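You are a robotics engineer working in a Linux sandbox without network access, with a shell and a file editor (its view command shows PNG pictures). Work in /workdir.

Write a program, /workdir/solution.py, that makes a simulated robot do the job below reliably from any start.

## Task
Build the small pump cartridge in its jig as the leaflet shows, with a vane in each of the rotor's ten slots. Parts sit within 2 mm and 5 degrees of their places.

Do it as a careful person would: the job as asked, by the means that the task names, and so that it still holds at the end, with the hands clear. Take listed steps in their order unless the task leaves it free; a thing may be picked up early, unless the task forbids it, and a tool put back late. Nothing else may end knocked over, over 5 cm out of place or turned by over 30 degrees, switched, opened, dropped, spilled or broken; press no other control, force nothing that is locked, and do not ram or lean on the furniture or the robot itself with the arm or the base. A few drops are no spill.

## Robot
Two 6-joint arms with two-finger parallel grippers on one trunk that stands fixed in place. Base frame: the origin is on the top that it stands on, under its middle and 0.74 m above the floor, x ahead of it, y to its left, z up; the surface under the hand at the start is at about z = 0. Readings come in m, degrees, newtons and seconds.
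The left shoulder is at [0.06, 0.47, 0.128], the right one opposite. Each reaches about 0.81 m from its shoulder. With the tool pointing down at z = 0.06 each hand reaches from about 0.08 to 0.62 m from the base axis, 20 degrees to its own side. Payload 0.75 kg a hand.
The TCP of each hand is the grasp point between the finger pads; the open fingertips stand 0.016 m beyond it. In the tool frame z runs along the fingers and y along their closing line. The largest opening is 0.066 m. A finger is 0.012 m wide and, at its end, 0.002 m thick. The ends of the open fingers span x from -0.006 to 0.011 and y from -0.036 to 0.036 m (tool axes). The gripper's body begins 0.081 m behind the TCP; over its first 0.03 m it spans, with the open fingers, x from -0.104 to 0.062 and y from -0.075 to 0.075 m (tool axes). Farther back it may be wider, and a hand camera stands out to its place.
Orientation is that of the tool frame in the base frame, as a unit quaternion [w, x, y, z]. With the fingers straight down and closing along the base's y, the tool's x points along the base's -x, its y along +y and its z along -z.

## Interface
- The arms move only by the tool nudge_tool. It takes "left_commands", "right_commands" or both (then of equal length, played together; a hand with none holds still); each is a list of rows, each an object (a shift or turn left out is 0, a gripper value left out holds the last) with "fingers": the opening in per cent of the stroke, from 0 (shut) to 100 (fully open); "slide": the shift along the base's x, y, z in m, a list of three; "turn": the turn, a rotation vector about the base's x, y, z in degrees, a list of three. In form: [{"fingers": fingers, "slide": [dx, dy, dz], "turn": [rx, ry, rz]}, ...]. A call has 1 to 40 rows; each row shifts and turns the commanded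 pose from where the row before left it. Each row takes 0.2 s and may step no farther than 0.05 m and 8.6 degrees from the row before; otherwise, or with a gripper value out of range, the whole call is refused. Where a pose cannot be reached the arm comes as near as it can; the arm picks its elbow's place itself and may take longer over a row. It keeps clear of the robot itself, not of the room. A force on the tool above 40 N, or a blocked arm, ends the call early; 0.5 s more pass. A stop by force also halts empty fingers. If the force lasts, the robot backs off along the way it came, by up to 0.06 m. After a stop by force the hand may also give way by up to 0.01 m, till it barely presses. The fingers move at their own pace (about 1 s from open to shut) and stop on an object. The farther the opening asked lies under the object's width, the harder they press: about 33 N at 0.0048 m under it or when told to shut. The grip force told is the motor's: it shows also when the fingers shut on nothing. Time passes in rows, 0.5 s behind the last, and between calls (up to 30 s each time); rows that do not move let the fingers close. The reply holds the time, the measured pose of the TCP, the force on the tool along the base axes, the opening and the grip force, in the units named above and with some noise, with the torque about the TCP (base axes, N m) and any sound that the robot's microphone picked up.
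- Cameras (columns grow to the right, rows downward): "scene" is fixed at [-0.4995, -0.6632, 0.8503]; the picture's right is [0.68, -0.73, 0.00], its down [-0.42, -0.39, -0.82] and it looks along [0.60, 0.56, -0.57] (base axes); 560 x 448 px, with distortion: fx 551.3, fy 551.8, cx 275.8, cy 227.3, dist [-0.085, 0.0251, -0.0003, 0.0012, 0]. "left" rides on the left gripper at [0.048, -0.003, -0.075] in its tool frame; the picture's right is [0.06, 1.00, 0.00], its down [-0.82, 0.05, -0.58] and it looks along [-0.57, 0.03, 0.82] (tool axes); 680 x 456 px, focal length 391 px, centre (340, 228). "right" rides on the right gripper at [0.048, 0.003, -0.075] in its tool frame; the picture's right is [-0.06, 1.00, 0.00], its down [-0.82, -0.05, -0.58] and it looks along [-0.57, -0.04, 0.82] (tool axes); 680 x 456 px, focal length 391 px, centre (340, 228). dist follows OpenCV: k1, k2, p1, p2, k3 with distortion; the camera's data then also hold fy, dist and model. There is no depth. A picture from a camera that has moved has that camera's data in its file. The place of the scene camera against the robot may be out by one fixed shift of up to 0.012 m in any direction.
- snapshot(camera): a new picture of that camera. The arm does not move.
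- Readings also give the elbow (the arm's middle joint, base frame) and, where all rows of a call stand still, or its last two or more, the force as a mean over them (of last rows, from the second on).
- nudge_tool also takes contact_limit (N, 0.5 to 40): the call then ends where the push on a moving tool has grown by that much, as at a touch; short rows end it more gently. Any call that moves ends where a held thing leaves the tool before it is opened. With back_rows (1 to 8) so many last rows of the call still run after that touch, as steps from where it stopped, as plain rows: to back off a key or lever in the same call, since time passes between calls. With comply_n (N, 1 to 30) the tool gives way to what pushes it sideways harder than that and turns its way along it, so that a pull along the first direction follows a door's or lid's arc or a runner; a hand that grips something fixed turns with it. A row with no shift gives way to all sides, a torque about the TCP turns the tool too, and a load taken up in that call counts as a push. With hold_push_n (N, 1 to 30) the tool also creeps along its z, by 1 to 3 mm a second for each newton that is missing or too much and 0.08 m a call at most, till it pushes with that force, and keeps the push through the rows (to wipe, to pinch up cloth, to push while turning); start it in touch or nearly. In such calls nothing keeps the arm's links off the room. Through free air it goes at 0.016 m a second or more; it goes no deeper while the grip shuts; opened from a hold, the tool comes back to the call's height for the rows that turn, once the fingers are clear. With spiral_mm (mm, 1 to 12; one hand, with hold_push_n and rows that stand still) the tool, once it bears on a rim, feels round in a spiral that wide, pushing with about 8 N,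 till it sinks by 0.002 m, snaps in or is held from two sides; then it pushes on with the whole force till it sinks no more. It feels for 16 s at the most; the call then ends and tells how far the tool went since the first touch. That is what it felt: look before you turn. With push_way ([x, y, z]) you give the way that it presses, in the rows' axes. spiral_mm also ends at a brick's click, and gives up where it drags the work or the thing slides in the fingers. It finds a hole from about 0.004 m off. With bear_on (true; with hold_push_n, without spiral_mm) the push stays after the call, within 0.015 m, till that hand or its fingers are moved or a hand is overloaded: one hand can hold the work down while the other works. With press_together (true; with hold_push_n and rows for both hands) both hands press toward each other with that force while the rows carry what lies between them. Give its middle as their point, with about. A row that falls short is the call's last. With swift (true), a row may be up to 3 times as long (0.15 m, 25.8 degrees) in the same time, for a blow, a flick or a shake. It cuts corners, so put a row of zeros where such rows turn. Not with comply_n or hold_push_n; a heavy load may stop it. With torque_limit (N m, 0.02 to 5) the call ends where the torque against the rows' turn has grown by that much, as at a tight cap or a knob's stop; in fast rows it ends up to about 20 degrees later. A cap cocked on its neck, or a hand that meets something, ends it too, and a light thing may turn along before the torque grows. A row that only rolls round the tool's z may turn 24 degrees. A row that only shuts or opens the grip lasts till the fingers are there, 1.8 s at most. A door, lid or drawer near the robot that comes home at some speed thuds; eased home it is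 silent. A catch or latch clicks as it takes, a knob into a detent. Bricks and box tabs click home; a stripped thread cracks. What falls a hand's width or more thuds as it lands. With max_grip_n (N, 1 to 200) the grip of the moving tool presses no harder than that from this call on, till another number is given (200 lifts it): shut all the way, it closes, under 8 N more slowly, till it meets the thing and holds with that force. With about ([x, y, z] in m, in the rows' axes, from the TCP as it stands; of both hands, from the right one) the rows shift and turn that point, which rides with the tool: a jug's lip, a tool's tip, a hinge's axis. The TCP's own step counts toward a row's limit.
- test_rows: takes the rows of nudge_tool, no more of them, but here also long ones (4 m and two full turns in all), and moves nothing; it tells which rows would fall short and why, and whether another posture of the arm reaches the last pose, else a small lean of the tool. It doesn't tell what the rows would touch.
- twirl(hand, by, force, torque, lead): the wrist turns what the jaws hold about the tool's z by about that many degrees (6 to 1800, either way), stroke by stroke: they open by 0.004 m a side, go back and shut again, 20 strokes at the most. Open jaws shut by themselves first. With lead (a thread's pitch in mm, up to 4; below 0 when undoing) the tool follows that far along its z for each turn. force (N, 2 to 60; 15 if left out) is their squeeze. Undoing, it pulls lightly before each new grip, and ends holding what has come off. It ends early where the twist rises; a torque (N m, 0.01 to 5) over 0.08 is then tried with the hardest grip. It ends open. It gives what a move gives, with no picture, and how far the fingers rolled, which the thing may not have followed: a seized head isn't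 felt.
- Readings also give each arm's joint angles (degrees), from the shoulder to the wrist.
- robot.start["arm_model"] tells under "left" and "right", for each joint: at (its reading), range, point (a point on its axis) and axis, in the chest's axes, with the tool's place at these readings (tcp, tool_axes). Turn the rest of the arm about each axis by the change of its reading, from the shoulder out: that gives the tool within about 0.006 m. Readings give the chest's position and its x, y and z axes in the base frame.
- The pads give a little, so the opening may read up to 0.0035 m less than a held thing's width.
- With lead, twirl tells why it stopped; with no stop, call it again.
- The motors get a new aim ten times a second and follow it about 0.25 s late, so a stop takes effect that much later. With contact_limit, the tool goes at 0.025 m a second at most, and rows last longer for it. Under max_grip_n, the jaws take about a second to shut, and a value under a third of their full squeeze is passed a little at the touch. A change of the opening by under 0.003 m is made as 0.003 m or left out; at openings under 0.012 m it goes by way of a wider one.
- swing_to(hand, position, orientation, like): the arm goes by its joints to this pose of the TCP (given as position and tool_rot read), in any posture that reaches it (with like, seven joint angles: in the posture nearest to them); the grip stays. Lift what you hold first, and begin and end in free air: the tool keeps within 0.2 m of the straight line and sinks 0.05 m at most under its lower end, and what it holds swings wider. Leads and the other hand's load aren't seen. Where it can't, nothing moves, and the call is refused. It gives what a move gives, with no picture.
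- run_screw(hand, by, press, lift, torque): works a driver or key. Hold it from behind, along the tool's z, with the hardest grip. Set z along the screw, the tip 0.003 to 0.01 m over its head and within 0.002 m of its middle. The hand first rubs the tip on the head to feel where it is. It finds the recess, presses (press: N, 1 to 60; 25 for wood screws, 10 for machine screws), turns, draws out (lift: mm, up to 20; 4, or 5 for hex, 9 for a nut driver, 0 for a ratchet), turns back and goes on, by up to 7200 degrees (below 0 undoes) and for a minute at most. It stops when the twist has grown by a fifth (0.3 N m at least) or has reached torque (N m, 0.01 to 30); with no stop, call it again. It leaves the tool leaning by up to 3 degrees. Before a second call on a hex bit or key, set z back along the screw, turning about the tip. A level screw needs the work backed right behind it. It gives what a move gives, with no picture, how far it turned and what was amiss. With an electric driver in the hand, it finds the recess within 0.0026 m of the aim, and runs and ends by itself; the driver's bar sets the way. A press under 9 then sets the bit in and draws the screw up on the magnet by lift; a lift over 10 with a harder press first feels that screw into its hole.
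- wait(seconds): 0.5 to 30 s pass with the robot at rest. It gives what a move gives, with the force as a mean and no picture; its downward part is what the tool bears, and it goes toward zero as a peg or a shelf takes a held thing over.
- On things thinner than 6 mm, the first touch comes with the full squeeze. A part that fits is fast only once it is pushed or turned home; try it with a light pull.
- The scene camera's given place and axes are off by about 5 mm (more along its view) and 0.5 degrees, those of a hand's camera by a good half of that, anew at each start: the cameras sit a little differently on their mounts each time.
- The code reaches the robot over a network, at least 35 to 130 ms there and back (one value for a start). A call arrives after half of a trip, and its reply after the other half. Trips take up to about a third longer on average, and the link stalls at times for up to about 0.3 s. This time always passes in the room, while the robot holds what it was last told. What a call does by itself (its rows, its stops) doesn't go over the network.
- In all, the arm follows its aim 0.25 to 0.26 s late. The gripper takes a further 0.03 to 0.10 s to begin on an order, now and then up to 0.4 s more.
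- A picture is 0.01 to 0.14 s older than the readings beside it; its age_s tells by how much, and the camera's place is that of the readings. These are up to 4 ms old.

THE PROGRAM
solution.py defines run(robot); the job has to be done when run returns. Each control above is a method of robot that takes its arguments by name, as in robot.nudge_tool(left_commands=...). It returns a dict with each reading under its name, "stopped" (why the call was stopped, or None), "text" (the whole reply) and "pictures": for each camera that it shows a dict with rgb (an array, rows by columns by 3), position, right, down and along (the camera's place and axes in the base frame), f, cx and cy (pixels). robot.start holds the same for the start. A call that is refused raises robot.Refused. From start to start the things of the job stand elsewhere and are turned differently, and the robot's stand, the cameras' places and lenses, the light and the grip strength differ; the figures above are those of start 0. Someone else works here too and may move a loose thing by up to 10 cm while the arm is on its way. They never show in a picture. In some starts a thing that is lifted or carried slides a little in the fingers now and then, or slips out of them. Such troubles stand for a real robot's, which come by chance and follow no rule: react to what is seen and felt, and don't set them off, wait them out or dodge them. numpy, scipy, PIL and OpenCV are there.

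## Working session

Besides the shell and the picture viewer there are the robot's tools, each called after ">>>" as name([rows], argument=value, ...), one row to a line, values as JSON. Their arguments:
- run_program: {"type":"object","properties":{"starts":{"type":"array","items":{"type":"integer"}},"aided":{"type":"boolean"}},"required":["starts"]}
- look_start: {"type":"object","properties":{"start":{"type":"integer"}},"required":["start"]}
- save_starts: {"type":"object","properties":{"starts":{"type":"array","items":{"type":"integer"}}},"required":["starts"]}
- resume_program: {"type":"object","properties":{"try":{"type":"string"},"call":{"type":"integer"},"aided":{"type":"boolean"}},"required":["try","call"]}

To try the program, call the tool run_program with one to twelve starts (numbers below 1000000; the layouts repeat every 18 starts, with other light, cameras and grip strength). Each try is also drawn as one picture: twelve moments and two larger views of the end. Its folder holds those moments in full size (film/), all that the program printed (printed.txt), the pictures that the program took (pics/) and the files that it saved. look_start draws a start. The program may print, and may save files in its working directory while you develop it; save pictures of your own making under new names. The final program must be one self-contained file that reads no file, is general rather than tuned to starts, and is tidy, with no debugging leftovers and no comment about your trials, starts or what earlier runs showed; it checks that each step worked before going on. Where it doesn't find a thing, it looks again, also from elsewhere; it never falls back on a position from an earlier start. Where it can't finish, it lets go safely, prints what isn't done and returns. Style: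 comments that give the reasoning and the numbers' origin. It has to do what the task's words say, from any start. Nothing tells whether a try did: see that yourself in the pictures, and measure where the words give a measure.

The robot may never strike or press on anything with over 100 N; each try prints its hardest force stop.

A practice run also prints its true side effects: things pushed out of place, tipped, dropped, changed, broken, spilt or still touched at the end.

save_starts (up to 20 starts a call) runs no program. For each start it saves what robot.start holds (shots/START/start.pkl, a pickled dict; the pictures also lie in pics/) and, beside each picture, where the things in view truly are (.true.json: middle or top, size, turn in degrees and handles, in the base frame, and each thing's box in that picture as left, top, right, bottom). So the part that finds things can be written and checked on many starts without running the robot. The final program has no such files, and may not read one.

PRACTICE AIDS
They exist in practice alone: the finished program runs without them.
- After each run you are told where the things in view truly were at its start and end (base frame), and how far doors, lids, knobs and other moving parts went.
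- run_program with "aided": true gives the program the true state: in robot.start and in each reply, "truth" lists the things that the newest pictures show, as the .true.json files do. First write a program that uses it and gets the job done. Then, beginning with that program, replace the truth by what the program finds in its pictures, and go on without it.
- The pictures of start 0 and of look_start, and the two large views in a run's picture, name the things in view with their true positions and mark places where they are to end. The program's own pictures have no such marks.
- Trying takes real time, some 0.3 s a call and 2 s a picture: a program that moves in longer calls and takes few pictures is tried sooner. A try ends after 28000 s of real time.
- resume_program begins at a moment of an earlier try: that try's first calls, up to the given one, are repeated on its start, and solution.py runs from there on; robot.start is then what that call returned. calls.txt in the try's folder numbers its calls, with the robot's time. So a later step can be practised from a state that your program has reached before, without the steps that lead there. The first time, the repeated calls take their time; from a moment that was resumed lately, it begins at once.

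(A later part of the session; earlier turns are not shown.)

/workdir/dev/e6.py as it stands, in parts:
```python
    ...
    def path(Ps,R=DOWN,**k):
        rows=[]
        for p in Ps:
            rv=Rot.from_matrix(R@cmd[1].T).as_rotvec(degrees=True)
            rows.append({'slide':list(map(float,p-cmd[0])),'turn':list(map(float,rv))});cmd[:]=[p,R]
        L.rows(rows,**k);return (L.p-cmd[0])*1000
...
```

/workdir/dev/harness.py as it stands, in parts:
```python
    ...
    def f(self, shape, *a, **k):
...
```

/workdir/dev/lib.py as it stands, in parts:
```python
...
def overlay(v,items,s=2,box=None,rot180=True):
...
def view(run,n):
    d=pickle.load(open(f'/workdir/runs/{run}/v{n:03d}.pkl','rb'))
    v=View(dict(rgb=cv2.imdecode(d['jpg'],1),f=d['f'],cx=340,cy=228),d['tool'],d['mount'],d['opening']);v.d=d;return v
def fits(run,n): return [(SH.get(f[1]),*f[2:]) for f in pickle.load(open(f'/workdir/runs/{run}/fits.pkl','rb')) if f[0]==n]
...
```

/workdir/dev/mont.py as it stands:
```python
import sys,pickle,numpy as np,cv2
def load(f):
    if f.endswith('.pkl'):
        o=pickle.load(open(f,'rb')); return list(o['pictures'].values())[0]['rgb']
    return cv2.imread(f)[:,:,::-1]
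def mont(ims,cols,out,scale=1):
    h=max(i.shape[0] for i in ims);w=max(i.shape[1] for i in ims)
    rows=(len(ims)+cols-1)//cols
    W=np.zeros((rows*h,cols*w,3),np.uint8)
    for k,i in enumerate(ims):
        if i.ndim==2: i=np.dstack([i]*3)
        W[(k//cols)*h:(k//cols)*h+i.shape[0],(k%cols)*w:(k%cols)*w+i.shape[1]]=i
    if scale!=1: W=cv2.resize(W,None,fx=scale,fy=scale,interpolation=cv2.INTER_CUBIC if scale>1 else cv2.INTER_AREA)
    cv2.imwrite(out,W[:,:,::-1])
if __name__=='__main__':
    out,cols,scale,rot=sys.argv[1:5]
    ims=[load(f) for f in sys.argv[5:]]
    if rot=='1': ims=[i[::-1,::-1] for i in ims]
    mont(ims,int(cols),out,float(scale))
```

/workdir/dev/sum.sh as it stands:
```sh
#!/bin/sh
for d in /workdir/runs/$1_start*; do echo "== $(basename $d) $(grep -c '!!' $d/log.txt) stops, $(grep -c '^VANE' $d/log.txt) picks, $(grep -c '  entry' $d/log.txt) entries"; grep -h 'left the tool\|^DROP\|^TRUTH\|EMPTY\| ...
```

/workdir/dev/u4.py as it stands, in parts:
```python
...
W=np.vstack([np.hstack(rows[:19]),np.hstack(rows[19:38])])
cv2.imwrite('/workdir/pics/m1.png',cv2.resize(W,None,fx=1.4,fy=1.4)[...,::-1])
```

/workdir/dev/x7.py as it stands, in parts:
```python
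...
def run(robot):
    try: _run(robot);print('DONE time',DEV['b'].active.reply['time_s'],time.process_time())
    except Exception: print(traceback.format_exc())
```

>>> run_program(starts=[40,64,70,55,56,57,59,60,63,65,67,68])

```text
start 40: the program ran to its end; ended at 1836 s after 997 calls; force stops 8, the hardest at 44 N; side effects: none; picture: runs/029_start40/film.png
truly, at the start (base frame, m): slotted rotor middle [0.412, -0.072, 0.017], turned -142.0 degrees; small cam ring middle [0.237, 0.174, 0.017], turned 100.0 degrees; inlet cover middle [0.396, 0.193, 0.014], turned -159.0 degrees; small vane middle [0.153, -0.16, 0.021], turned 28.0 degrees; small vane middle [0.167, -0.186, 0.021], turned 28.0 degrees; small vane middle [0.181, -0.213, 0.021], turned 28.0 degrees; small vane middle [0.195, -0.239, 0.021], turned 28.0 degrees; small vane middle [0.209, -0.266, 0.021], turned 28.0 degrees; small vane middle [0.187, -0.142, 0.021], turned 28.0 degrees; small vane middle [0.201, -0.168, 0.021], turned 28.0 degrees; small vane middle [0.215, -0.195, 0.021], turned 28.0 degrees; small vane middle [0.229, -0.221, 0.021], turned 28.0 degrees; small vane middle [0.243, -0.248, 0.021], turned 28.0 degrees; outlet plate middle [0.27, 0.0, 0.041], turned -90.0 degrees; vane block middle [0.198, -0.204, 0.008], turned -62.0 degrees; leaflet middle [0.589, -0.092, 0.133], turned -90.0 degrees
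truly, at the end (base frame, m): slotted rotor middle [0.27, 0.0, 0.049], turned -92.0 degrees; small cam ring middle [0.27, 0.0, 0.049], turned 89.0 degrees; inlet cover middle [0.396, 0.193, 0.014], turned -159.0 degrees; small vane middle [0.248, -0.144, 0.001], turned -89.0 degrees; vane block middle [0.2, -0.2, 0.008], turned -62.0 degrees; lid middle [0.62, 0.56, 0.153], turned -80.0 degrees; penetrating oil can middle [0.62, 0.56, 0.081], turned -80.0 degrees; box of nitrile gloves middle [0.62, -0.53, 0.033], turned -98.0 degrees; outlet plate middle [0.27, 0.0, 0.041], turned -91.0 degrees

start 64: the program ran to its end; ended at 1054 s after 634 calls; force stops 0; side effects: none; picture: runs/029_start64/film.png
truly, at the start (base frame, m): slotted rotor middle [0.317, -0.075, 0.017], turned -81.0 degrees; small cam ring middle [0.065, 0.143, 0.017], turned -80.0 degrees; inlet cover middle [0.348, 0.116, 0.014], turned 25.0 degrees; small vane middle [0.11, -0.166, 0.021], turned -20.0 degrees; small vane middle [0.1, -0.194, 0.021], turned -20.0 degrees; small vane middle [0.09, -0.222, 0.021], turned -20.0 degrees; small vane middle [0.08, -0.251, 0.021], turned -20.0 degrees; small vane middle [0.07, -0.279, 0.021], turned -20.0 degrees; small vane middle [0.146, -0.179, 0.021], turned -20.0 degrees; small vane middle [0.136, -0.207, 0.021], turned -20.0 degrees; small vane middle [0.126, -0.235, 0.021], turned -20.0 degrees; small vane middle [0.116, -0.263, 0.021], turned -20.0 degrees; small vane middle [0.106, -0.292, 0.021], turned -20.0 degrees; lid middle [0.57, 0.51, 0.153], turned -80.0 degrees; penetrating oil can middle [0.57, 0.51, 0.081], turned -80.0 degrees; leaflet middle [0.515, -0.228, 0.133], turned -85.0 degrees
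truly, at the end (base frame, m): small cam ring middle [0.22, -0.05, 0.049], turned -88.0 degrees; inlet cover middle [0.22, -0.05, 0.08], turned -89.0 degrees; vane block middle [0.109, -0.231, 0.008], turned -110.0 degrees; leaflet middle [0.515, -0.228, 0.133], turned -85.0 degrees; outlet plate middle [0.22, -0.05, 0.041], turned -88.0 degrees; box of nitrile gloves middle [0.57, -0.58, 0.033], turned -98.0 degrees

start 70: the program ran to its end; ended at 1149 s after 616 calls; force stops 0; side effects: none; picture: runs/029_start70/film.png
truly, at the start (base frame, m): slotted rotor middle [0.309, 0.013, 0.017], turned 10.0 degrees; small cam ring middle [0.293, 0.378, 0.017], turned -160.0 degrees; inlet cover middle [0.26, 0.134, 0.014], turned -101.0 degrees; small vane middle [0.054, -0.092, 0.021], turned 6.0 degrees; small vane middle [0.092, -0.088, 0.021], turned 6.0 degrees; small vane middle [0.095, -0.118, 0.021], turned 6.0 degrees; lid middle [0.52, 0.56, 0.153], turned -80.0 degrees; penetrating oil can middle [0.52, 0.56, 0.081], turned -80.0 degrees; box of nitrile gloves middle [0.52, -0.53, 0.033], turned -98.0 degrees
truly, at the end (base frame, m): small cam ring middle [0.17, 0.0, 0.049], turned 90.0 degrees; inlet cover middle [0.17, 0.0, 0.08], turned -90.0 degrees; lid middle [0.52, 0.56, 0.153], turned -80.0 degrees; box of nitrile gloves middle [0.52, -0.53, 0.033], turned -98.0 degrees; penetrating oil can middle [0.52, 0.56, 0.081], turned -80.0 degrees; vane block middle [0.08, -0.15, 0.008], turned -83.0 degrees; leaflet middle [0.484, -0.061, 0.133], turned -90.0 degrees

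start 55: the program ran to its end; ended at 1687 s after 884 calls; force stops 0; side effects: none; picture: runs/029_start55/film.png
truly, at the start (base frame, m): slotted rotor middle [0.461, 0.345, 0.017], turned -161.0 degrees; small cam ring middle [0.206, 0.384, 0.017], turned 45.0 degrees; inlet cover middle [0.397, 0.178, 0.014], turned 62.0 degrees; small vane middle [0.114, 0.05, 0.021], turned -4.0 degrees; small vane middle [0.112, 0.02, 0.021], turned -4.0 degrees; small vane middle [0.108, -0.04, 0.021], turned -4.0 degrees; small vane middle [0.152, 0.047, 0.021], turned -4.0 degrees; small vane middle [0.15, 0.017, 0.021], turned -4.0 degrees; small vane middle [0.148, -0.013, 0.021], turned -4.0 degrees; small vane middle [0.143, -0.073, 0.021], turned -4.0 degrees; outlet plate middle [0.27, 0.05, 0.041], turned -90.0 degrees; vane block middle [0.129, -0.011, 0.008], turned -94.0 degrees; leaflet middle [0.605, -0.026, 0.133], turned -91.0 degrees
truly, at the end (base frame, m): slotted rotor middle [0.27, 0.05, 0.049], turned 128.0 degrees; small cam ring middle [0.27, 0.05, 0.049], turned 89.0 degrees; inlet cover middle [0.397, 0.178, 0.014], turned 62.0 degrees; small vane middle [0.269, 0.078, 0.049], turned 95.0 degrees; small vane middle [0.253, 0.072, 0.049], turned 129.0 degrees; small vane middle [0.109, -0.016, 0.021], turned -4.0 degrees; small vane middle [0.271, 0.023, 0.049], turned -87.0 degrees; small vane middle [0.254, 0.027, 0.049], turned -121.0 degrees; small vane middle [0.286, 0.074, 0.049], turned 59.0 degrees; small vane middle [0.245, 0.041, 0.049], turned -159.0 degrees; small vane middle [0.287, 0.029, 0.049], turned -52.0 degrees; small vane middle [0.296, 0.043, 0.049], turned -16.0 degrees; small vane middle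 [0.295, 0.06, 0.049], turned 22.0 degrees; outlet plate middle [0.27, 0.05, 0.041], turned -91.0 degrees; lid middle [0.62, 0.61, 0.153], turned -80.0 degrees; box of nitrile gloves middle [0.62, -0.48, 0.033], turned -98.0 degrees

start 56: the program ran to its end; ended at 893 s after 539 calls; force stops 0; side effects: none; picture: runs/029_start56/film.png
truly, at the start (base frame, m): slotted rotor middle [0.063, 0.178, 0.017], turned 92.0 degrees; small cam ring middle [0.438, 0.478, 0.017], turned 107.0 degrees; inlet cover middle [0.279, 0.34, 0.014], turned -89.0 degrees; small vane middle [0.29, 0.046, 0.021], turned -1.0 degrees; small vane middle [0.289, 0.016, 0.021], turned -1.0 degrees; small vane middle [0.289, -0.014, 0.021], turned -1.0 degrees; small vane middle [0.288, -0.044, 0.021], turned -1.0 degrees; small vane middle [0.287, -0.074, 0.021], turned -1.0 degrees; small vane middle [0.328, 0.045, 0.021], turned -1.0 degrees; small vane middle [0.327, 0.015, 0.021], turned -1.0 degrees; small vane middle [0.327, -0.015, 0.021], turned -1.0 degrees; small vane middle [0.326, -0.045, 0.021], turned -1.0 degrees; small vane middle [0.325, -0.075, 0.021], turned -1.0 degrees; vane block middle [0.308, -0.015, 0.008], turned -91.0 degrees; outlet plate middle [0.27, 0.15, 0.041], turned -90.0 degrees; leaflet middle [0.525, 0.127, 0.133], turned -105.0 degrees
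truly, at the end (base frame, m): small cam ring middle [0.27, 0.15, 0.049], turned 90.0 degrees; inlet cover middle [0.27, 0.15, 0.08], turned -90.0 degrees; outlet plate middle [0.27, 0.15, 0.041], turned -90.0 degrees; leaflet middle [0.525, 0.127, 0.133], turned -105.0 degrees; box of nitrile gloves middle [0.62, -0.38, 0.033], turned -98.0 degrees; vane block middle [0.308, -0.018, 0.008], turned -93.0 degrees

start 57: the program ran to its end; ended at 1123 s after 660 calls; force stops 0; side effects: none; picture: runs/029_start57/film.png
truly, at the start (base frame, m): slotted rotor middle [0.201, 0.313, 0.017], turned 138.0 degrees; small cam ring middle [0.319, 0.413, 0.017], turned 97.0 degrees; inlet cover middle [0.349, 0.207, 0.014], turned 50.0 degrees; vane block middle [0.142, -0.004, 0.008], turned -69.0 degrees; outlet plate middle [0.22, 0.15, 0.041], turned -90.0 degrees; leaflet middle [0.544, 0.085, 0.133], turned -93.0 degrees; lid middle [0.57, 0.71, 0.153], turned -80.0 degrees; penetrating oil can middle [0.57, 0.71, 0.081], turned -80.0 degrees
truly, at the end (base frame, m): small cam ring middle [0.22, 0.15, 0.049], turned 89.0 degrees; inlet cover middle [0.22, 0.15, 0.08], turned 90.0 degrees; outlet plate middle [0.22, 0.15, 0.041], turned -90.0 degrees; box of nitrile gloves middle [0.57, -0.38, 0.033], turned -98.0 degrees; leaflet middle [0.544, 0.085, 0.133], turned -93.0 degrees

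start 59: the program ran to its end; ended at 946 s after 576 calls; force stops 0; side effects: none; picture: runs/029_start59/film.png
truly, at the start (base frame, m): slotted rotor middle [0.04, 0.198, 0.017], turned -147.0 degrees; small cam ring middle [0.302, 0.461, 0.017], turned -63.0 degrees; inlet cover middle [0.293, 0.291, 0.014], turned 155.0 degrees; small vane middle [0.205, -0.033, 0.021], turned 23.0 degrees; small vane middle [0.216, -0.06, 0.021], turned 23.0 degrees; small vane middle [0.24, -0.116, 0.021], turned 23.0 degrees; small vane middle [0.251, -0.143, 0.021], turned 23.0 degrees; small vane middle [0.251, -0.045, 0.021], turned 23.0 degrees; small vane middle [0.263, -0.073, 0.021], turned 23.0 degrees; small vane middle [0.275, -0.101, 0.021], turned 23.0 degrees; small vane middle [0.286, -0.128, 0.021], turned 23.0 degrees; outlet plate middle [0.27, 0.15, 0.041], turned -90.0 degrees; vane block middle [0.245, -0.08, 0.008], turned -67.0 degrees; leaflet middle [0.535, 0.079, 0.133], turned -71.0 degrees; box of nitrile gloves middle [0.62, -0.38, 0.033], turned -98.0 degrees
truly, at the end (base frame, m): small cam ring middle [0.27, 0.15, 0.049], turned -90.0 degrees; inlet cover middle [0.27, 0.15, 0.08], turned 90.0 degrees; outlet plate middle [0.27, 0.15, 0.041], turned -90.0 degrees; vane block middle [0.245, -0.084, 0.008], turned -68.0 degrees; box of nitrile gloves middle [0.62, -0.38, 0.033], turned -98.0 degrees; leaflet middle [0.535, 0.079, 0.133], turned -71.0 degrees

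start 60: the program ran to its end; ended at 921 s after 557 calls; force stops 0; side effects: none; picture: runs/029_start60/film.png
truly, at the start (base frame, m): slotted rotor middle [0.291, 0.164, 0.017], turned -179.0 degrees; small cam ring middle [0.256, 0.321, 0.017], turned -69.0 degrees; inlet cover middle [0.421, 0.179, 0.014], turned 174.0 degrees; outlet plate middle [0.27, 0.05, 0.041], turned -90.0 degrees; vane block middle [0.148, -0.114, 0.008], turned -128.0 degrees; leaflet middle [0.604, -0.055, 0.133], turned -91.0 degrees
truly, at the end (base frame, m): small cam ring middle [0.27, 0.05, 0.049], turned -90.0 degrees; inlet cover middle [0.27, 0.05, 0.08], turned -90.0 degrees; vane block middle [0.149, -0.113, 0.008], turned -128.0 degrees; outlet plate middle [0.27, 0.05, 0.041], turned -90.0 degrees; box of nitrile gloves middle [0.62, -0.48, 0.033], turned -98.0 degrees; lid middle [0.62, 0.61, 0.153], turned -80.0 degrees

start 63: the program ran to its end; ended at 923 s after 548 calls; force stops 0; side effects: none; picture: runs/029_start63/film.png
truly, at the start (base frame, m): slotted rotor middle [0.401, 0.178, 0.017], turned 77.0 degrees; small cam ring middle [0.341, 0.398, 0.017], turned -104.0 degrees; inlet cover middle [0.102, 0.22, 0.014], turned -139.0 degrees; small vane middle [0.217, -0.042, 0.021], turned 21.0 degrees; small vane middle [0.228, -0.07, 0.021], turned 21.0 degrees; small vane middle [0.239, -0.098, 0.021], turned 21.0 degrees; small vane middle [0.25, -0.126, 0.021], turned 21.0 degrees; small vane middle [0.261, -0.154, 0.021], turned 21.0 degrees; small vane middle [0.252, -0.028, 0.021], turned 21.0 degrees; small vane middle [0.263, -0.056, 0.021], turned 21.0 degrees; small vane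 middle [0.274, -0.084, 0.021], turned 21.0 degrees; small vane middle [0.285, -0.112, 0.021], turned 21.0 degrees; small vane middle [0.296, -0.14, 0.021], turned 21.0 degrees; outlet plate middle [0.27, 0.15, 0.041], turned -90.0 degrees; vane block middle [0.257, -0.091, 0.008], turned -69.0 degrees; leaflet middle [0.599, 0.046, 0.133], turned -88.0 degrees
truly, at the end (base frame, m): small cam ring middle [0.27, 0.15, 0.049], turned -90.0 degrees; inlet cover middle [0.27, 0.15, 0.08], turned -90.0 degrees; outlet plate middle [0.27, 0.15, 0.041], turned -90.0 degrees; vane block middle [0.258, -0.092, 0.008], turned -68.0 degrees; box of nitrile gloves middle [0.62, -0.38, 0.033], turned -98.0 degrees

start 65: the program ran to its end; ended at 915 s after 550 calls; force stops 0; side effects: none; picture: runs/029_start65/film.png
truly, at the start (base frame, m): slotted rotor middle [0.195, 0.345, 0.017], turned -82.0 degrees; small cam ring middle [0.302, 0.509, 0.017], turned 72.0 degrees; inlet cover middle [0.417, 0.143, 0.014], turned 173.0 degrees; vane block middle [0.235, -0.015, 0.008], turned -93.0 degrees; outlet plate middle [0.27, 0.15, 0.041], turned -90.0 degrees; leaflet middle [0.586, 0.065, 0.133], turned -89.0 degrees; lid middle [0.62, 0.71, 0.153], turned -80.0 degrees; penetrating oil can middle [0.62, 0.71, 0.081], turned -80.0 degrees
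truly, at the end (base frame, m): small cam ring middle [0.27, 0.15, 0.049], turned -90.0 degrees; inlet cover middle [0.27, 0.15, 0.08], turned -90.0 degrees; outlet plate middle [0.27, 0.15, 0.041], turned -90.0 degrees; box of nitrile gloves middle [0.62, -0.38, 0.033], turned -98.0 degrees; vane block middle [0.234, -0.014, 0.008], turned -92.0 degrees

start 67: the program ran to its end; ended at 178 s after 106 calls; force stops 0; side effects: none; picture: runs/029_start67/film.png
truly, at the start (base frame, m): slotted rotor middle [0.091, 0.081, 0.017], turned -116.0 degrees; small cam ring middle [0.251, 0.24, 0.017], turned 156.0 degrees; inlet cover middle [0.457, 0.316, 0.014], turned -124.0 degrees; lid middle [0.62, 0.61, 0.153], turned -80.0 degrees; penetrating oil can middle [0.62, 0.61, 0.081], turned -80.0 degrees; vane block middle [0.26, -0.174, 0.008], turned -91.0 degrees; leaflet middle [0.496, -0.128, 0.133], turned -97.0 degrees; box of nitrile gloves middle [0.62, -0.48, 0.033], turned -98.0 degrees
truly, at the end (base frame, m): slotted rotor middle [0.028, 0.103, 0.017], turned -120.0 degrees; small cam ring middle [0.251, 0.24, 0.017], turned 156.0 degrees; inlet cover middle [0.457, 0.316, 0.014], turned -124.0 degrees; small vane middle [0.241, -0.204, 0.021], turned -1.0 degrees; small vane middle [0.24, -0.234, 0.021], turned -1.0 degrees; small vane middle [0.279, -0.175, 0.021], turned -1.0 degrees; small vane middle [0.279, -0.205, 0.021], turned -1.0 degrees; small vane middle [0.278, -0.235, 0.021], turned -1.0 degrees; vane block middle [0.26, -0.174, 0.008], turned -91.0 degrees; leaflet middle [0.496, -0.128, 0.133], turned -97.0 degrees; outlet plate middle [0.27, 0.05, 0.041], turned -90.0 degrees; box of nitrile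 gloves middle [0.62, -0.48, 0.033], turned -98.0 degrees; lid middle [0.62, 0.61, 0.153], turned -80.0 degrees

start 68: the program ran to its end; ended at 849 s after 527 calls; force stops 0; side effects: none; picture: runs/029_start68/film.png
truly, at the start (base frame, m): slotted rotor middle [0.348, 0.165, 0.017], turned -52.0 degrees; small cam ring middle [0.33, 0.306, 0.017], turned -48.0 degrees; inlet cover middle [0.05, 0.153, 0.014], turned 161.0 degrees; outlet plate middle [0.22, 0.1, 0.041], turned -90.0 degrees; leaflet middle [0.554, 0.048, 0.133], turned -91.0 degrees; vane block middle [0.231, -0.116, 0.008], turned -105.0 degrees; box of nitrile gloves middle [0.57, -0.43, 0.033], turned -98.0 degrees
truly, at the end (base frame, m): small cam ring middle [0.22, 0.1, 0.049], turned -90.0 degrees; inlet cover middle [0.22, 0.1, 0.08], turned -90.0 degrees; vane block middle [0.228, -0.124, 0.008], turned -105.0 degrees; outlet plate middle [0.22, 0.1, 0.041], turned -90.0 degrees; box of nitrile gloves middle [0.57, -0.43, 0.033], turned -98.0 degrees; lid middle [0.57, 0.66, 0.153], turned -80.0 degrees
```

```bash
cd /workdir && dev/sum.sh 029 | grep -v STATION
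```

```text
== 029_start40 8 stops, 13 picks, 13 entries
 1 The vanes: it does not go in.
 1 The vanes: its pocket is empty.
 1 The vanes: its pocket is empty.
 1 EMPTY [np.float64(288.0)]
 1 The vanes: 1 of the slots are still empty.
 1 RESCUE (255.4 -40.1 64.4 y150.7 t0.0) 104.18979886766716 -45 {-52: (np.float64(18.676802947735272), 9, -90), -45: (np.float64(18.714887295218794), 9, 
 1 CLEAR right (240.0 -150.0 0.0 y180.0 t0.0) 7.106528104420821
 1 RESCUE (242.9 -146.0 -4.7 y-179.2 t0.0) 5.701921054224954 -45 {-52: (np.float64(18.676802947735272), 9, -90), -45: (np.float64(18.714887295218794), 9,
 1 The vanes: stopped in row 4 (right hand): the force on the tool passed its limit at 40 N (the readings are from after the stop); the commanded pose is
 1 RESCUE (241.1 -145.1 0.5 y-179.3 t0.0) 5.15378538757277 -45 {-52: (np.float64(16.10359635336316), 8, -90), -45: (np.float64(16.082656149883395), 7, -9
 1 The vanes: stopped in row 3 (right hand): the force on the tool passed its limit at 40 N (the readings are from after the stop); the commanded pose is
 1 RESCUE (242.1 -144.8 1.8 y-179.3 t0.0) 2.8863376077760097 -45 {-52: (np.float64(17.13614952529763), 4, -90), -45: (np.float64(17.1983307315094), 4, -9
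 1 The vanes: stopped in row 3 (right hand): the force on the tool passed its limit at 42 N (the readings are from after the stop); the commanded pose is
 1 RESCUE (242.1 -144.8 2.3 y-179.4 t0.0) 2.934775127985691 -45 {-52: (np.float64(17.260111126338405), 4, -90), -45: (np.float64(17.325261006851566), 4, 
 1 The vanes: stopped in row 4 (right hand): the force on the tool passed its limit at 43 N (the readings are from after the stop); the commanded pose is
 1 RESCUE (242.0 -145.0 1.5 y-179.5 t0.0) 2.8595956407222207 -45 {-52: (np.float64(17.156238677192615), 4, -90), -45: (np.float64(17.224690656172655), 4,
 1 The vanes: stopped in row 3 (right hand): the force on the tool passed its limit at 44 N (the readings are from after the stop); the commanded pose is
 1 RESCUE (242.2 -145.0 1.8 y-179.4 t0.0) 2.8988207379209916 -45 {-52: (np.float64(17.200151020470607), 4, -90), -45: (np.float64(17.26628947402908), 4, 
 1 The vanes: stopped in row 4 (right hand): the force on the tool passed its limit at 40 N (the readings are from after the stop); the commanded pose is
 1 RESCUE (242.1 -144.8 1.8 y-179.4 t0.0) 2.911050100585517 -45 {-52: (np.float64(17.232115906277258), 4, -90), -45: (np.float64(17.297412877749306), 4, 
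 1 The vanes: stopped in row 4 (right hand): the force on the tool passed its limit at 43 N (the readings are from after the stop); the commanded pose is
 1 RESCUE (242.3 -144.7 2.0 y-179.5 t0.0) 2.91978423497366 -45 {-52: (np.float64(17.259319166506522), 4, -90), -45: (np.float64(17.32375139438246), 4, -9
 1 The vanes: stopped in row 4 (right hand): the force on the tool passed its limit at 42 N (the readings are from after the stop); the commanded pose is
 1 Not done: the vanes, the cover, setting the plate square, as 1 of the slots could not be filled.
 1 DONE time 1836.0 80.060823453
== 029_start55 2 stops, 10 picks, 13 entries
 1  !! t155.5 left stopped in row 10 (left hand): the held thing left the tool; the commanded pose is now the measured one {} (240.4 412.3 87.2)
 1 The ring: it slipped out of the fingers.
 1 The vanes: its pocket is empty.
 1 The vanes: the next one has to be taken in another way.
 1 RESCUE (174.3 -11.1 16.5 y-94.4 t0.0) 106.24755002186664 -38 {-52: (np.float64(39.73167916791584), 7, 90), -45: (np.float64(69.07734575966751), 9, 90)
 1 CLEAR left (190.0 200.0 0.0 y180.0 t0.0) 10.040474731542682
 1 The vanes: the fingers shut to 0.0 mm instead of 9.6 mm.
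 1 The vanes: the next one has to be taken in another way.
 1 The vanes: the next one has to be taken in another way.
 1 The vanes: the next one has to be taken in another way.
 1 The vanes: the next one has to be taken in another way.
 1 The vanes: the next one has to be taken in another way.
 1 RESCUE (166.9 41.0 14.5 y86.7 t0.0) 75.21421902767135 -45 {-52: (np.float64(43.27416803337046), 5, -90), -45: (np.float64(36.79194985353759), 5, -90),
 1 CLEAR left (290.0 -100.0 0.0 y-90.0 t0.0) 14.812031064221305
 1 The vanes: it is no longer where it was.
 1 The vanes: the next one has to be taken in another way.
 1 The vanes: the next one has to be taken in another way.
 1 The vanes: the next one has to be taken in another way.
 1 Not done: the vanes, the cover, setting the plate square, as 1 of the slots could not be filled.
 1 DONE time 1687.2 103.642154738
== 029_start56 4 stops, 10 picks, 13 entries
 1  !! t108.3 left stopped in row 12 (left hand): the held thing left the tool; the commanded pose is now the measured one {'heard': 'thud'} (224.6 93.2 
 1 The rotor: it slipped out of the fingers.
 1 EMPTY []
 1 SQUARE -0.3
 1 The pump cartridge is built.
 1 DONE time 891.3 32.77612828
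== 029_start57 2 stops, 10 picks, 14 entries
 1 EMPTY []
 1  !! t923.0 left stopped in row 9 (left hand): the held thing left the tool; the commanded pose is now the measured one {} (223.1 147.1 145.0)
 1 The cover: it slipped out of the fingers.
 1  !! t958.8 left stopped in row 9 (left hand): the held thing left the tool; the commanded pose is now the measured one {} (225.7 154.4 144.8)
 1 The cover: it slipped out of the fingers.
 1 SQUARE 2.6
 1 SQUARE 2.3
 1 SQUARE 0.2
 1 The pump cartridge is built.
 1 DONE time 1121.4 50.537025857
== 029_start59 1 stops, 10 picks, 13 entries
 1 EMPTY []
 1 SQUARE -0.3
 1 The pump cartridge is built.
 1 DONE time 944.4 32.33422457
== 029_start60 0 stops, 10 picks, 14 entries
 1 EMPTY []
 1 SQUARE 0.1
 1 The pump cartridge is built.
 1 DONE time 919.4 28.185089842
== 029_start63 3 stops, 10 picks, 14 entries
 1 EMPTY []
 1 SQUARE -0.4
 1 The pump cartridge is built.
 1 DONE time 920.9 33.504180792
== 029_start64 0 stops, 10 picks, 16 entries
 1 EMPTY []
 1 SQUARE -2.7
 1 SQUARE -1.5
 1 The pump cartridge is built.
 1 DONE time 1052.2 45.189595504
== 029_start65 0 stops, 10 picks, 13 entries
 1 EMPTY []
 1 SQUARE 0.1
 1 The pump cartridge is built.
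 1 DONE time 913.6 32.892314487
== 029_start67 0 stops, 0 picks, 0 entries
 1 The rotor: it is no longer where it was.
 7 The rotor: no arm reaches both it and the jig.
 1 Not done: the rotor, the cam ring, the vanes, the cover, setting the plate square, as the rotor could not be built in.
 1 DONE time 176.2 21.360464158
== 029_start68 0 stops, 10 picks, 13 entries
 1 EMPTY []
 1 SQUARE 0.3
 1 The pump cartridge is built.
 1 DONE time 846.9 36.287375287
== 029_start70 0 stops, 10 picks, 13 entries
 1 The rotor: it is no longer where it was.
 1 The ring: it is no longer where it was.
 1 EMPTY []
 1 SQUARE -0.8
 1 The pump cartridge is built.
 1 DONE time 1146.8 55.434094702
```

```bash
cd /workdir && grep -n '^VANE\|^held\|  entry\|^The vanes\|STOCK\|picked\|STATION' runs/029_start40/log.txt | cut -c1-130 | sed -n 1,75p
```

```text
15:held [ 0.1  -0.28 -0.45  0.42 -0.08  0.35]
18:held [ 0.03 -0.29 -0.06 -0.89  0.05 -0.13]
20:  entry [ 0.43  0.38  0.55  0.23 -0.04  0.04]
50:held [ 0.31 -0.14 -0.87  0.93  0.32  1.56]
53:held [-0.05  0.26  0.37  0.22  0.04  0.3 ]
55:  entry [-0.15 -0.36 -0.08 -0.18  0.09 -0.17]
70:STATION 23.763624148414113 right -90 -1
85:STOCK [0, 1, 2, 3, 4, 5, 6, 7, 8, 9] unknown set()
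110:STATION 25.636454097346416 right -90 -1
111:VANE 7 side 0 lean -8
116:held 0 [0.   0.03 0.   0.41 0.   0.21]
120:  entry [-0.38  0.13  1.53 -0.08  0.02  0.29]
130:VANE 8 side 0 lean -8
135:held 0 [-0.    0.19 -0.    0.3  -0.    0.02]
138:  entry [-0.21 -0.35  0.38 -0.21  0.08  0.25]
147:VANE 6 side 0 lean -15
152:held 0 [ 0.   -0.03  0.    0.02  0.   -0.08]
155:  entry [-0.24 -0.28  1.56  0.02  0.11  0.04]
164:VANE 5 side 0 lean -15
169:held 0 [ 0.   -0.41  0.   -0.74  0.   -0.02]
172:  entry [-0.27  0.26  4.47  0.37 -0.23 -0.08]
182:VANE 1 side 0 lean -15
187:held 0 [ 0.   -0.19  0.    0.17  0.    0.1 ]
190:  entry [ 0.14  0.37  2.67 -0.08  0.1  -0.09]
199:VANE 0 side 0 lean -15
204:held 0 [ 0.    0.05  0.   -0.41 -0.    0.12]
207:  entry [-0.23 -0.38  0.3   0.05 -0.09  0.37]
217:VANE 2 side 0 lean -8
222:held 0 [ 0.   -0.23  0.   -0.34  0.    0.13]
225:  entry [-0.11  0.07  0.01 -0.2  -0.04  0.08]
234:VANE 9 side 0 lean 0
239:held 0 [-0.    0.15 -0.   -0.58 -0.   -0.14]
242:  entry [ 0.68 -0.41  1.35  0.19  0.08 -0.24]
252:VANE 3 side 0 lean 0
257:held 0 [ 0.    0.12  0.   -0.74  0.   -0.17]
261:held 0 [ 0.    0.41  0.   -0.3   0.   -0.17]
265:held -2.5 [ 0.    0.13  0.   -0.77  0.   -0.16]
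269:held 2.5 [ 0.    0.31  0.   -0.46  0.   -0.18]
273:held 0 [ 0.    0.17  0.   -0.7   0.   -0.2 ]
277:held -5.5 [ 0.    0.09  0.   -0.94  0.   -0.11]
281:held 5.5 [ 0.    0.13  0.   -0.89  0.   -0.15]
285:held -2.5 [ 0.    0.12  0.   -0.79  0.   -0.15]
289:held 2.5 [ 0.    0.17  0.   -0.68  0.   -0.21]
293:held -8.5 [ 0.    0.26  0.   -0.53  0.   -0.2 ]
297:held 8.5 [ 0.    0.2   0.   -0.65  0.   -0.2 ]
303:The vanes: it does not go in.
304:STATION 21.963771087383087 right -90 -1
319:STOCK [2, 4] unknown set()
382:STATION 17.09867648159802 right -110 1
383:VANE 2 side 180 lean -22
386:The vanes: its pocket is empty.
387:STATION 14.877032973616409 right -90 1
400:STOCK [4, 7] unknown set()
461:STATION 17.55569500153262 right -90 -1
462:VANE 7 side 0 lean -15
465:The vanes: its pocket is empty.
466:STATION 24.1846045580983 right -90 -1
481:STOCK [3, 4] unknown set()
545:STATION 18.933937445193422 right -90 -1
546:VANE 3 side 180 lean -22
551:held 0 [ 0.   -0.25  0.   -0.47  0.   -0.01]
554:  entry [ 0.34 -0.14  2.2   0.08 -0.03 -0.29]
589:VANE 4 side 180 lean -22
594:held 0 [-0.    0.01 -0.    0.22 -0.    0.02]
598:  entry [ 0.46 -0.05  3.39  0.2  -0.02 -0.  ]
632:The vanes: 1 of the slots are still empty.
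633:STATION 18.761237066060215 right -90 1
646:STOCK [7] unknown set()
694:  entry [-0.14 -0.12  1.53 -0.14 -0.1   0.4 ]
695:picked [ 0.26  0.97  0.36  0.88 -0.23 -0.33] 8.6 [-1.3 -4.2 14.8]
724:The vanes: stopped in row 4 (right hand): the force on the tool passed its limit at 40 N (the readings are from after the stop
725:STATION 16.921378093033876 right -90 1
740:STOCK [] unknown set()
786:The vanes: stopped in row 3 (right hand): the force on the tool passed its limit at 40 N (the readings are from after the stop
787:STATION 17.10434174209058 right -90 1
```

```bash
cd /workdir && grep -n '^VANE\|^The vanes\|STOCK\|picked\|STATION\|STRAY\|find block' runs/029_start55/log.txt | cut -c1-130 | sed -n 1,60p
```

```text
71:STATION 34.72233777190886 right -110 1
77: v28 find block (123.8 -9.3 1.4 y-3.0 t0.3) sc 0.71 n284
78: v29 find block (124.4 -9.1 1.3 y-3.0 t0.3) sc 0.76 n240
89: v30 find block (122.9 -8.2 1.0 y-2.9 t0.3) sc 0.81 n238
92:STOCK [0, 1, 2, 3, 4, 5, 6, 7, 8, 9] unknown set()
117:STATION 26.85110198625906 right -110 1
118:VANE 5 side 180 lean -22
119: v33 find block (123.7 -8.7 1.8 y-2.9 t0.1) sc 0.85 n190
136:VANE 6 side 180 lean -22
137: v36 find block (124.1 -9.1 1.5 y-3.0 t0.1) sc 0.84 n195
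153:VANE 7 side 180 lean -22
154: v39 find block (124.0 -10.1 1.2 y-3.2 t0.2) sc 0.79 n183
170:VANE 1 side 180 lean -34
171: v42 find block (123.7 -9.7 1.7 y-3.0 t0.7) sc 0.89 n91
187:VANE 0 side 180 lean -34
188: v45 find block (123.6 -10.5 2.2 y-3.2 t0.3) sc 0.85 n76
227:VANE 8 side 180 lean -22
228: v50 find block (123.7 -12.2 1.0 y-3.2 t0.3) sc 0.75 n192
244:VANE 2 side 180 lean -41
245: v53 find block (123.3 -15.8 0.9 y-3.1 t0.0) sc 0.89 n21
247:The vanes: its pocket is empty.
248:STATION 29.334478142883096 right -90 1
249: v54 find block (122.9 -13.1 1.0 y-3.5 t0.3) sc 0.78 n283
250: v55 find block (122.7 -13.0 0.9 y-3.5 t0.3) sc 0.80 n263
261: v56 find block (122.1 -11.9 0.6 y-3.5 t0.5) sc 0.78 n277
264:STOCK [2, 3, 4, 9] unknown set()
305:STRAY? (211.3 62.7 15.1 y98.9 t0.2) 0.49236098929951005
307:STRAY? (-21.9 39.2 0.8 y107.3 t0.2) 0.4237841805040856
324:STRAY? (-37.3 -65.8 0.4 y25.5 t0.5) 0.6469098651847623
325:STRAY? (218.4 6.0 15.2 y91.4 t0.1) 0.4234307468774905
327:STATION 35.17871781642984 left 90 1
328:VANE 9 side 180 lean -22
329: v63 find block (131.9 -14.4 1.8 y-4.8 t0.2) sc 0.69 n219
345:VANE 4 side 180 lean -22
346: v66 find block (132.0 -14.6 1.9 y-4.6 t0.8) sc 0.85 n112
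362:VANE 3 side 180 lean -22
363: v69 find block (131.8 -14.1 1.1 y-4.5 t0.5) sc 0.79 n132
386:The vanes: the next one has to be taken in another way.
387:STATION 31.07534333735358 left 90 1
388: v73 find block (131.2 -13.0 0.1 y-4.5 t0.6) sc 0.76 n307
389: v74 find block (131.4 -13.5 0.1 y-4.4 t0.6) sc 0.78 n279
400: v75 find block (131.3 -14.5 1.3 y-4.4 t0.9) sc 0.80 n307
402:STOCK [2] unknown set()
443:STRAY? (358.4 195.3 1.5 y78.0 t0.1) 0.4792674851787743
445:STRAY? (356.5 182.4 1.6 y84.5 t0.2) 0.46163595498572013
463:STRAY? (320.2 7.5 16.0 y89.3 t0.3) 0.64495010281182
465:STRAY? (173.5 -9.0 17.1 y85.6 t0.6) 0.5196787473851383
471:The vanes: the fingers shut to 0.0 mm instead of 9.6 mm.
472:STATION 27.97616267266275 left 110 -1
473: v85 find block (131.0 -15.9 -0.1 y-4.1 t0.4) sc 0.79 n294
474: v86 find block (131.0 -16.6 0.9 y-4.1 t0.3) sc 0.71 n294
485: v87 find block (131.4 -15.3 0.1 y-4.0 t0.4) sc 0.78 n281
487:STOCK [2] unknown set()
528:STRAY? (179.1 39.2 18.9 y85.6 t1.4) 0.5190956300127897
530:STRAY? (174.8 -23.4 18.8 y86.1 t1.0) 0.5065464229870879
548:STRAY? (108.1 -34.9 16.3 y79.4 t0.2) 0.8331097160917046
550:STRAY? (110.1 -24.6 16.8 y78.9 t0.4) 0.7146099196353177
552:STATION 21.699572352271094 left 90 -1
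553:The vanes: the next one has to be taken in another way.
554:STATION 21.888651563201808 left 90 -1
```

```bash
cd /workdir && sed -n '243,264p;300,319p' runs/029_start40/log.txt | cut -c1-130; sed -n 244,247p runs/029_start55/log.txt
```

```text
  sink 14.9 13.6 (263.1 -25.5 100.1) [1.  1.2 3.1]
  sink 8.8 7.9 (263.1 -25.8 94.0) [0.8 1.5 3.1]
  sink 2.7 1.8 (263.0 -25.1 87.9) [0.4 2.2 2.8]
  sink 0.6 -0.9 (263.1 -24.8 85.8) [0.  1.3 3. ]
turned [-3.01 -2.85  0.45 -1.73  0.86  0.56] [-3.9 -9.7 -2.1]
turned [-0.04 -2.06  0.84 -1.94  0.71  0.05] [ -5.7 -12.3  -1.1]
 v60 fit jig (262.7 -1.7 0.3 y-1.5 t0.7) sc 0.61 n273
 v60 find rotor (263.4 -0.5 31.8 y55.8 t0.7) sc 0.74 n145
   slot 180.0 143 110
VANE 3 side 0 lean 0
 v61 find block (194.0 -202.1 -2.0 y28.0 t0.7) sc 0.76 n212
 v61 fit vane (162.9 -184.7 1.8 y26.6 t0.7) sc 0.78 n94
at grasp [ 0.49  0.2  -0.08 -0.01 -0.15  0.12]
 v62 fit vane (265.0 -27.7 75.7 y92.2 t0.7) sc 0.64 n61
held 0 [ 0.    0.12  0.   -0.74  0.   -0.17]
 v62 fit jig (263.2 -1.6 -1.6 y-1.2 t1.1) sc 0.57 n240
 v62 find rotor (264.1 -2.6 30.6 y53.2 t1.2) sc 0.27 n123
 v63 fit vane (263.7 -26.0 75.3 y92.7 t0.9) sc 0.68 n60
held 0 [ 0.    0.41  0.   -0.3   0.   -0.17]
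 v63 fit jig (263.1 -1.6 -1.6 y-1.3 t1.1) sc 0.58 n248
 v63 find rotor (264.3 -1.5 30.8 y53.7 t1.2) sc 0.36 n129
 v64 fit vane (265.4 -27.6 74.8 y91.7 t1.0) sc 0.63 n61
  sink 13.8 13.8 (167.2 -182.4 56.1) [ 2.   5.3 -1.1]
  sink 11.7 0.0 (169.0 -178.1 54.1) [-0.6 -4.  22.4]
  sink 11.1 -2.3 (169.8 -177.2 53.4) [ 0.5 -3.8 24.9]
The vanes: it does not go in.
STATION 21.963771087383087 right -90 -1
 v73 find block (193.4 -200.3 -2.2 y28.0 t0.4) sc 0.74 n294
 v74 find block (193.3 -200.6 -1.7 y28.1 t0.4) sc 0.72 n285
 v74 fit vane (204.4 -263.0 2.5 y28.3 t0.3) sc 0.02 n80
 v74 fit vane (190.2 -235.7 2.4 y27.5 t0.5) sc 0.09 n80
 v74 fit vane (176.3 -209.3 2.5 y28.3 t0.4) sc 0.35 n85
 v74 fit vane (162.8 -183.3 2.4 y28.1 t0.5) sc 0.16 n80
 v74 fit vane (148.1 -156.3 2.5 y28.1 t0.4) sc 0.58 n80
 v74 fit vane (238.3 -244.6 2.2 y28.1 t0.5) sc 0.01 n38
 v74 fit vane (224.1 -218.0 2.1 y27.6 t0.4) sc 0.09 n80
 v74 fit vane (209.8 -191.3 2.2 y27.7 t0.5) sc 0.28 n86
 v74 fit vane (196.2 -165.4 2.2 y28.2 t0.5) sc 0.04 n80
 v74 fit vane (181.8 -138.7 2.1 y27.7 t0.4) sc 0.01 n79
 v75 find block (193.2 -199.3 -2.0 y27.9 t0.3) sc 0.72 n283
 v75 fit vane (237.9 -243.4 2.1 y28.5 t0.3) sc 0.03 n79
STOCK [2, 4] unknown set()
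VANE 2 side 180 lean -41
 v53 find block (123.3 -15.8 0.9 y-3.1 t0.0) sc 0.89 n21
 v53 fit vane (104.4 -14.4 4.9 y176.3 t0.0) sc 0.33 n50
The vanes: its pocket is empty.
```

```bash
cd /workdir && python3 - <<'E'
import sys; sys.path.insert(0,'dev')
from lib import *
ims=[]
def add(run,n,box,sc,raw=False):
    v=view(run,n);F=[] if raw else fits(run,n);im=overlay(v,[f[3] for f in F],sc,box);cv2.putText(im,run[-2:]+':'+str(n),(4,16),0,.55,(255,0,255),2);ims.append(im)
add('029_start40',60,(220,100,460,340),2,True);add('029_start40',62,(220,100,460,340),2,True);add('029_start40',62,(220,100,460,340),2)
add('029_start40',74,(200,160,480,440),1.714,True);add('029_start55',53,(220,100,460,340),2);add('029_start55',53,(110,0,566,456),1.052,True)
mont(ims,3,'pics/m1.png')
E
```

```text
(no output)
```

View /workdir/pics/m1.png

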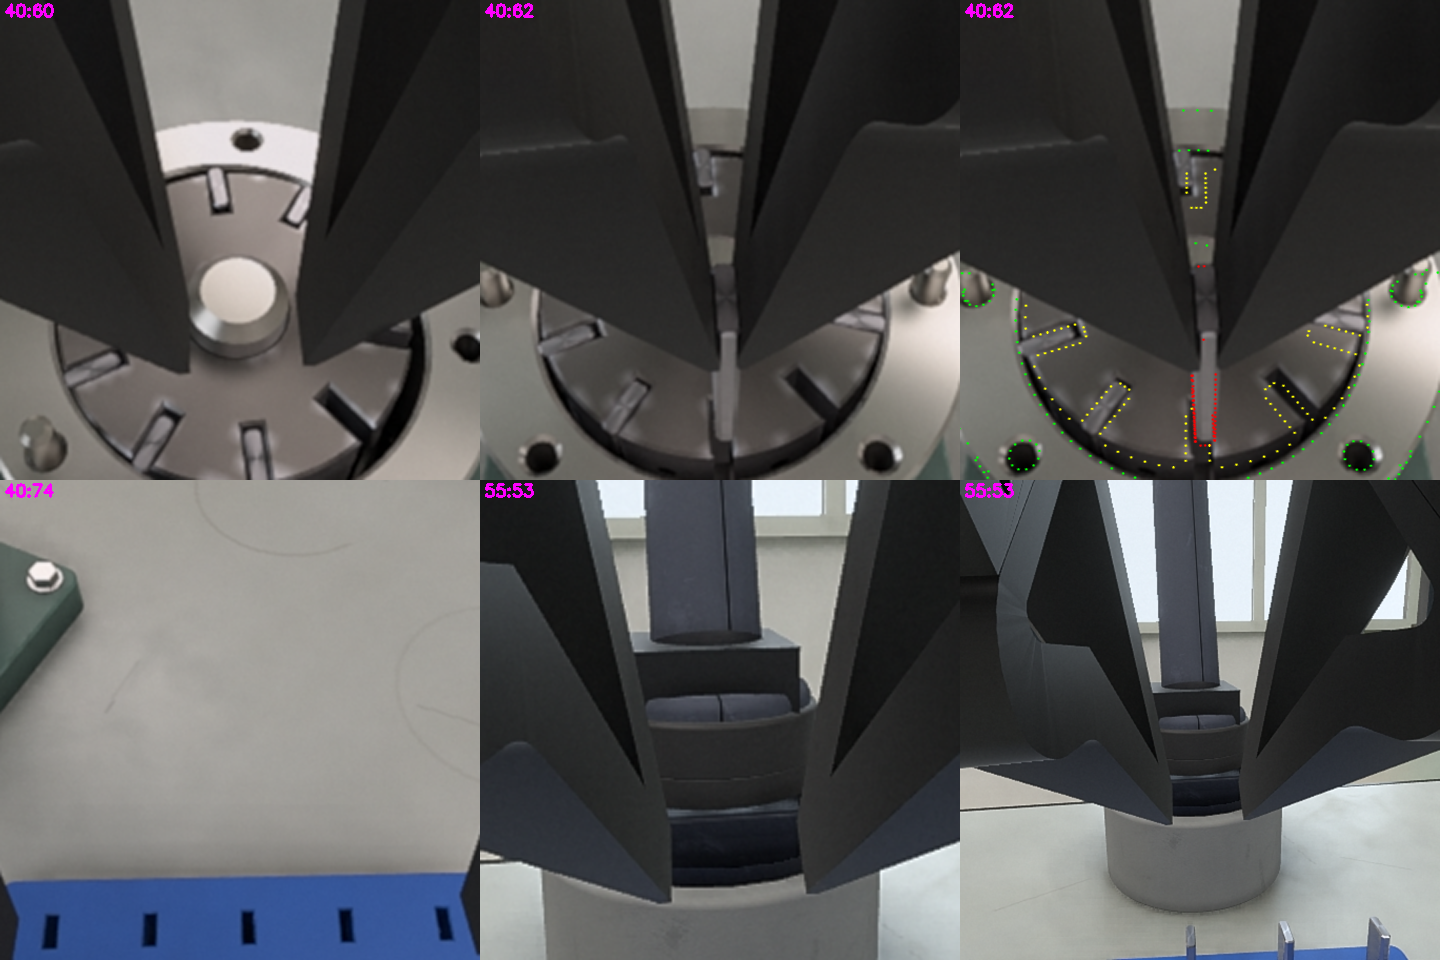

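```bash
cd /workdir && sed -n '546,564p;589,632p' runs/029_start40/log.txt | grep -v '   slot' | cut -c1-130; sed -n '718,724p' runs/029_start40/log.txt | cut -c1-150; grep -n 'ringed\|!!' runs/029_start40/log.txt | head -3 | cut -c1-60
```

```text
VANE 3 side 180 lean -22
 v103 find block (193.3 -199.7 -1.6 y28.5 t1.0) sc 0.73 n131
 v103 fit vane (162.1 -183.5 1.9 y-154.4 t1.2) sc 0.45 n94
at grasp [-0.05  0.17 -1.07 -0.17  0.18  0.24]
 v104 fit vane (264.3 -28.6 75.0 y92.4 t0.2) sc 0.42 n66
held 0 [ 0.   -0.25  0.   -0.47  0.   -0.01]
 v104 fit jig (263.6 -2.3 -0.9 y-2.0 t1.1) sc 0.56 n259
 v104 find rotor (263.3 -2.2 31.7 y57.4 t0.8) sc 0.56 n176
  entry [ 0.34 -0.14  2.2   0.08 -0.03 -0.29]
  sink 9.9 9.9 (264.6 -30.0 98.3) [0.1 1.8 2.4]
  sink 3.3 2.9 (265.5 -30.3 91.6) [1.  1.2 6. ]
  sink 3.3 -0.3 (266.0 -29.3 91.6) [0.1 0.5 8.2]
  sink 3.4 -3.6 (266.1 -27.8 91.8) [ 0.5  0.5 12.9]
turned [-1.85 -6.73  3.3  -2.13 -0.03 -0.58] [-3.1 -7.3 -0.6]
turned [ 0.82 -0.53  3.43 -2.31  0.38  0.02] [-2.1 -8.1  0.8]
 v105 fit jig (262.9 -2.3 -0.9 y-1.6 t0.7) sc 0.60 n272
 v105 find rotor (263.0 -1.3 31.3 y20.3 t0.8) sc 0.77 n206
 v106 fit jig (262.7 -0.4 0.0 y-1.3 t0.6) sc 0.54 n331
VANE 4 side 180 lean -22
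 v108 find block (193.1 -200.2 -2.0 y28.2 t0.7) sc 0.72 n124
 v108 fit vane (148.0 -156.2 1.4 y-152.5 t0.7) sc 0.64 n94
at grasp [ 0.06 -0.12 -0.3   0.33 -0.06 -0.29]
 v109 fit vane (264.5 -27.0 75.7 y92.5 t0.4) sc 0.47 n67
held 0 [-0.    0.01 -0.    0.22 -0.    0.02]
 v109 fit jig (263.5 -2.1 -1.1 y-1.7 t1.2) sc 0.52 n260
 v109 find jig (263.5 -2.1 -1.2 y-1.9 t1.2) sc 0.51 n261
 v109 find rotor (263.3 -1.3 31.4 y20.3 t0.4) sc 0.51 n176
  entry [ 0.46 -0.05  3.39  0.2  -0.02 -0.  ]
  sink 11.4 10.9 (264.4 -30.0 99.2) [0.8 1.5 4. ]
  sink 4.3 4.4 (264.6 -30.0 92.1) [1.1 1.2 3.7]
  sink 0.3 0.1 (264.4 -30.3 88.1) [0.9 0.4 2.9]
turned [-2.33 -9.79  0.49 -2.58  0.42 -0.59] [ 0.6 -5.8 -8. ]
turned [-2.46 -0.2   1.59 -2.72  1.   -0.56] [-2.5 -9.6 -2.5]
 v110 fit jig (263.0 -1.8 -0.8 y-1.7 t0.3) sc 0.61 n277
 v110 find rotor (262.7 -1.1 31.2 y-20.5 t0.6) sc 0.82 n213
 v111 fit jig (262.4 -0.6 0.3 y-1.4 t0.6) sc 0.60 n317
 v111 find rotor (262.6 0.1 32.5 y-20.3 t0.5) sc 0.69 n257
 v112 fit jig (263.2 0.0 -0.6 y-1.7 t0.0) sc 0.58 n332
 v112 find rotor (263.4 0.7 32.1 y-20.7 t0.1) sc 0.72 n251
EMPTY [np.float64(288.0)]
The vanes: 1 of the slots are still empty.
 v121 fit vane (198.8 -133.3 0.1 y120.1 t0.0) sc 0.35 n142
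STRAY? (242.8 -145.0 3.2 y0.8 t0.7) 0.8633694390268812
 v122 find vane (242.9 -146.0 -4.7 y0.8 t1.4) sc 0.77 n270
RESCUE (242.9 -146.0 -4.7 y-179.2 t0.0) 5.701921054224954 -45 {-52: (np.float64(18.676802947735272), 9, -90), -45: (np.float64(18.714887295218794), 9,
 v123 find vane (225.8 -143.3 -9.1 y-179.7 t4.0) sc 0.85 n270
 !! t1333.3 right stopped in row 4 (right hand): the force on the tool passed its limit at 40 N (the readings are from after the stop); the commanded 
The vanes: stopped in row 4 (right hand): the force on the tool passed its limit at 40 N (the readings are from after the stop); the commanded pose is
69:STATE ringed time 277.4
723: !! t1333.3 right stopped in row 4 (right hand): the for
785: !! t1414.0 right stopped in row 3 (right hand): the for
```

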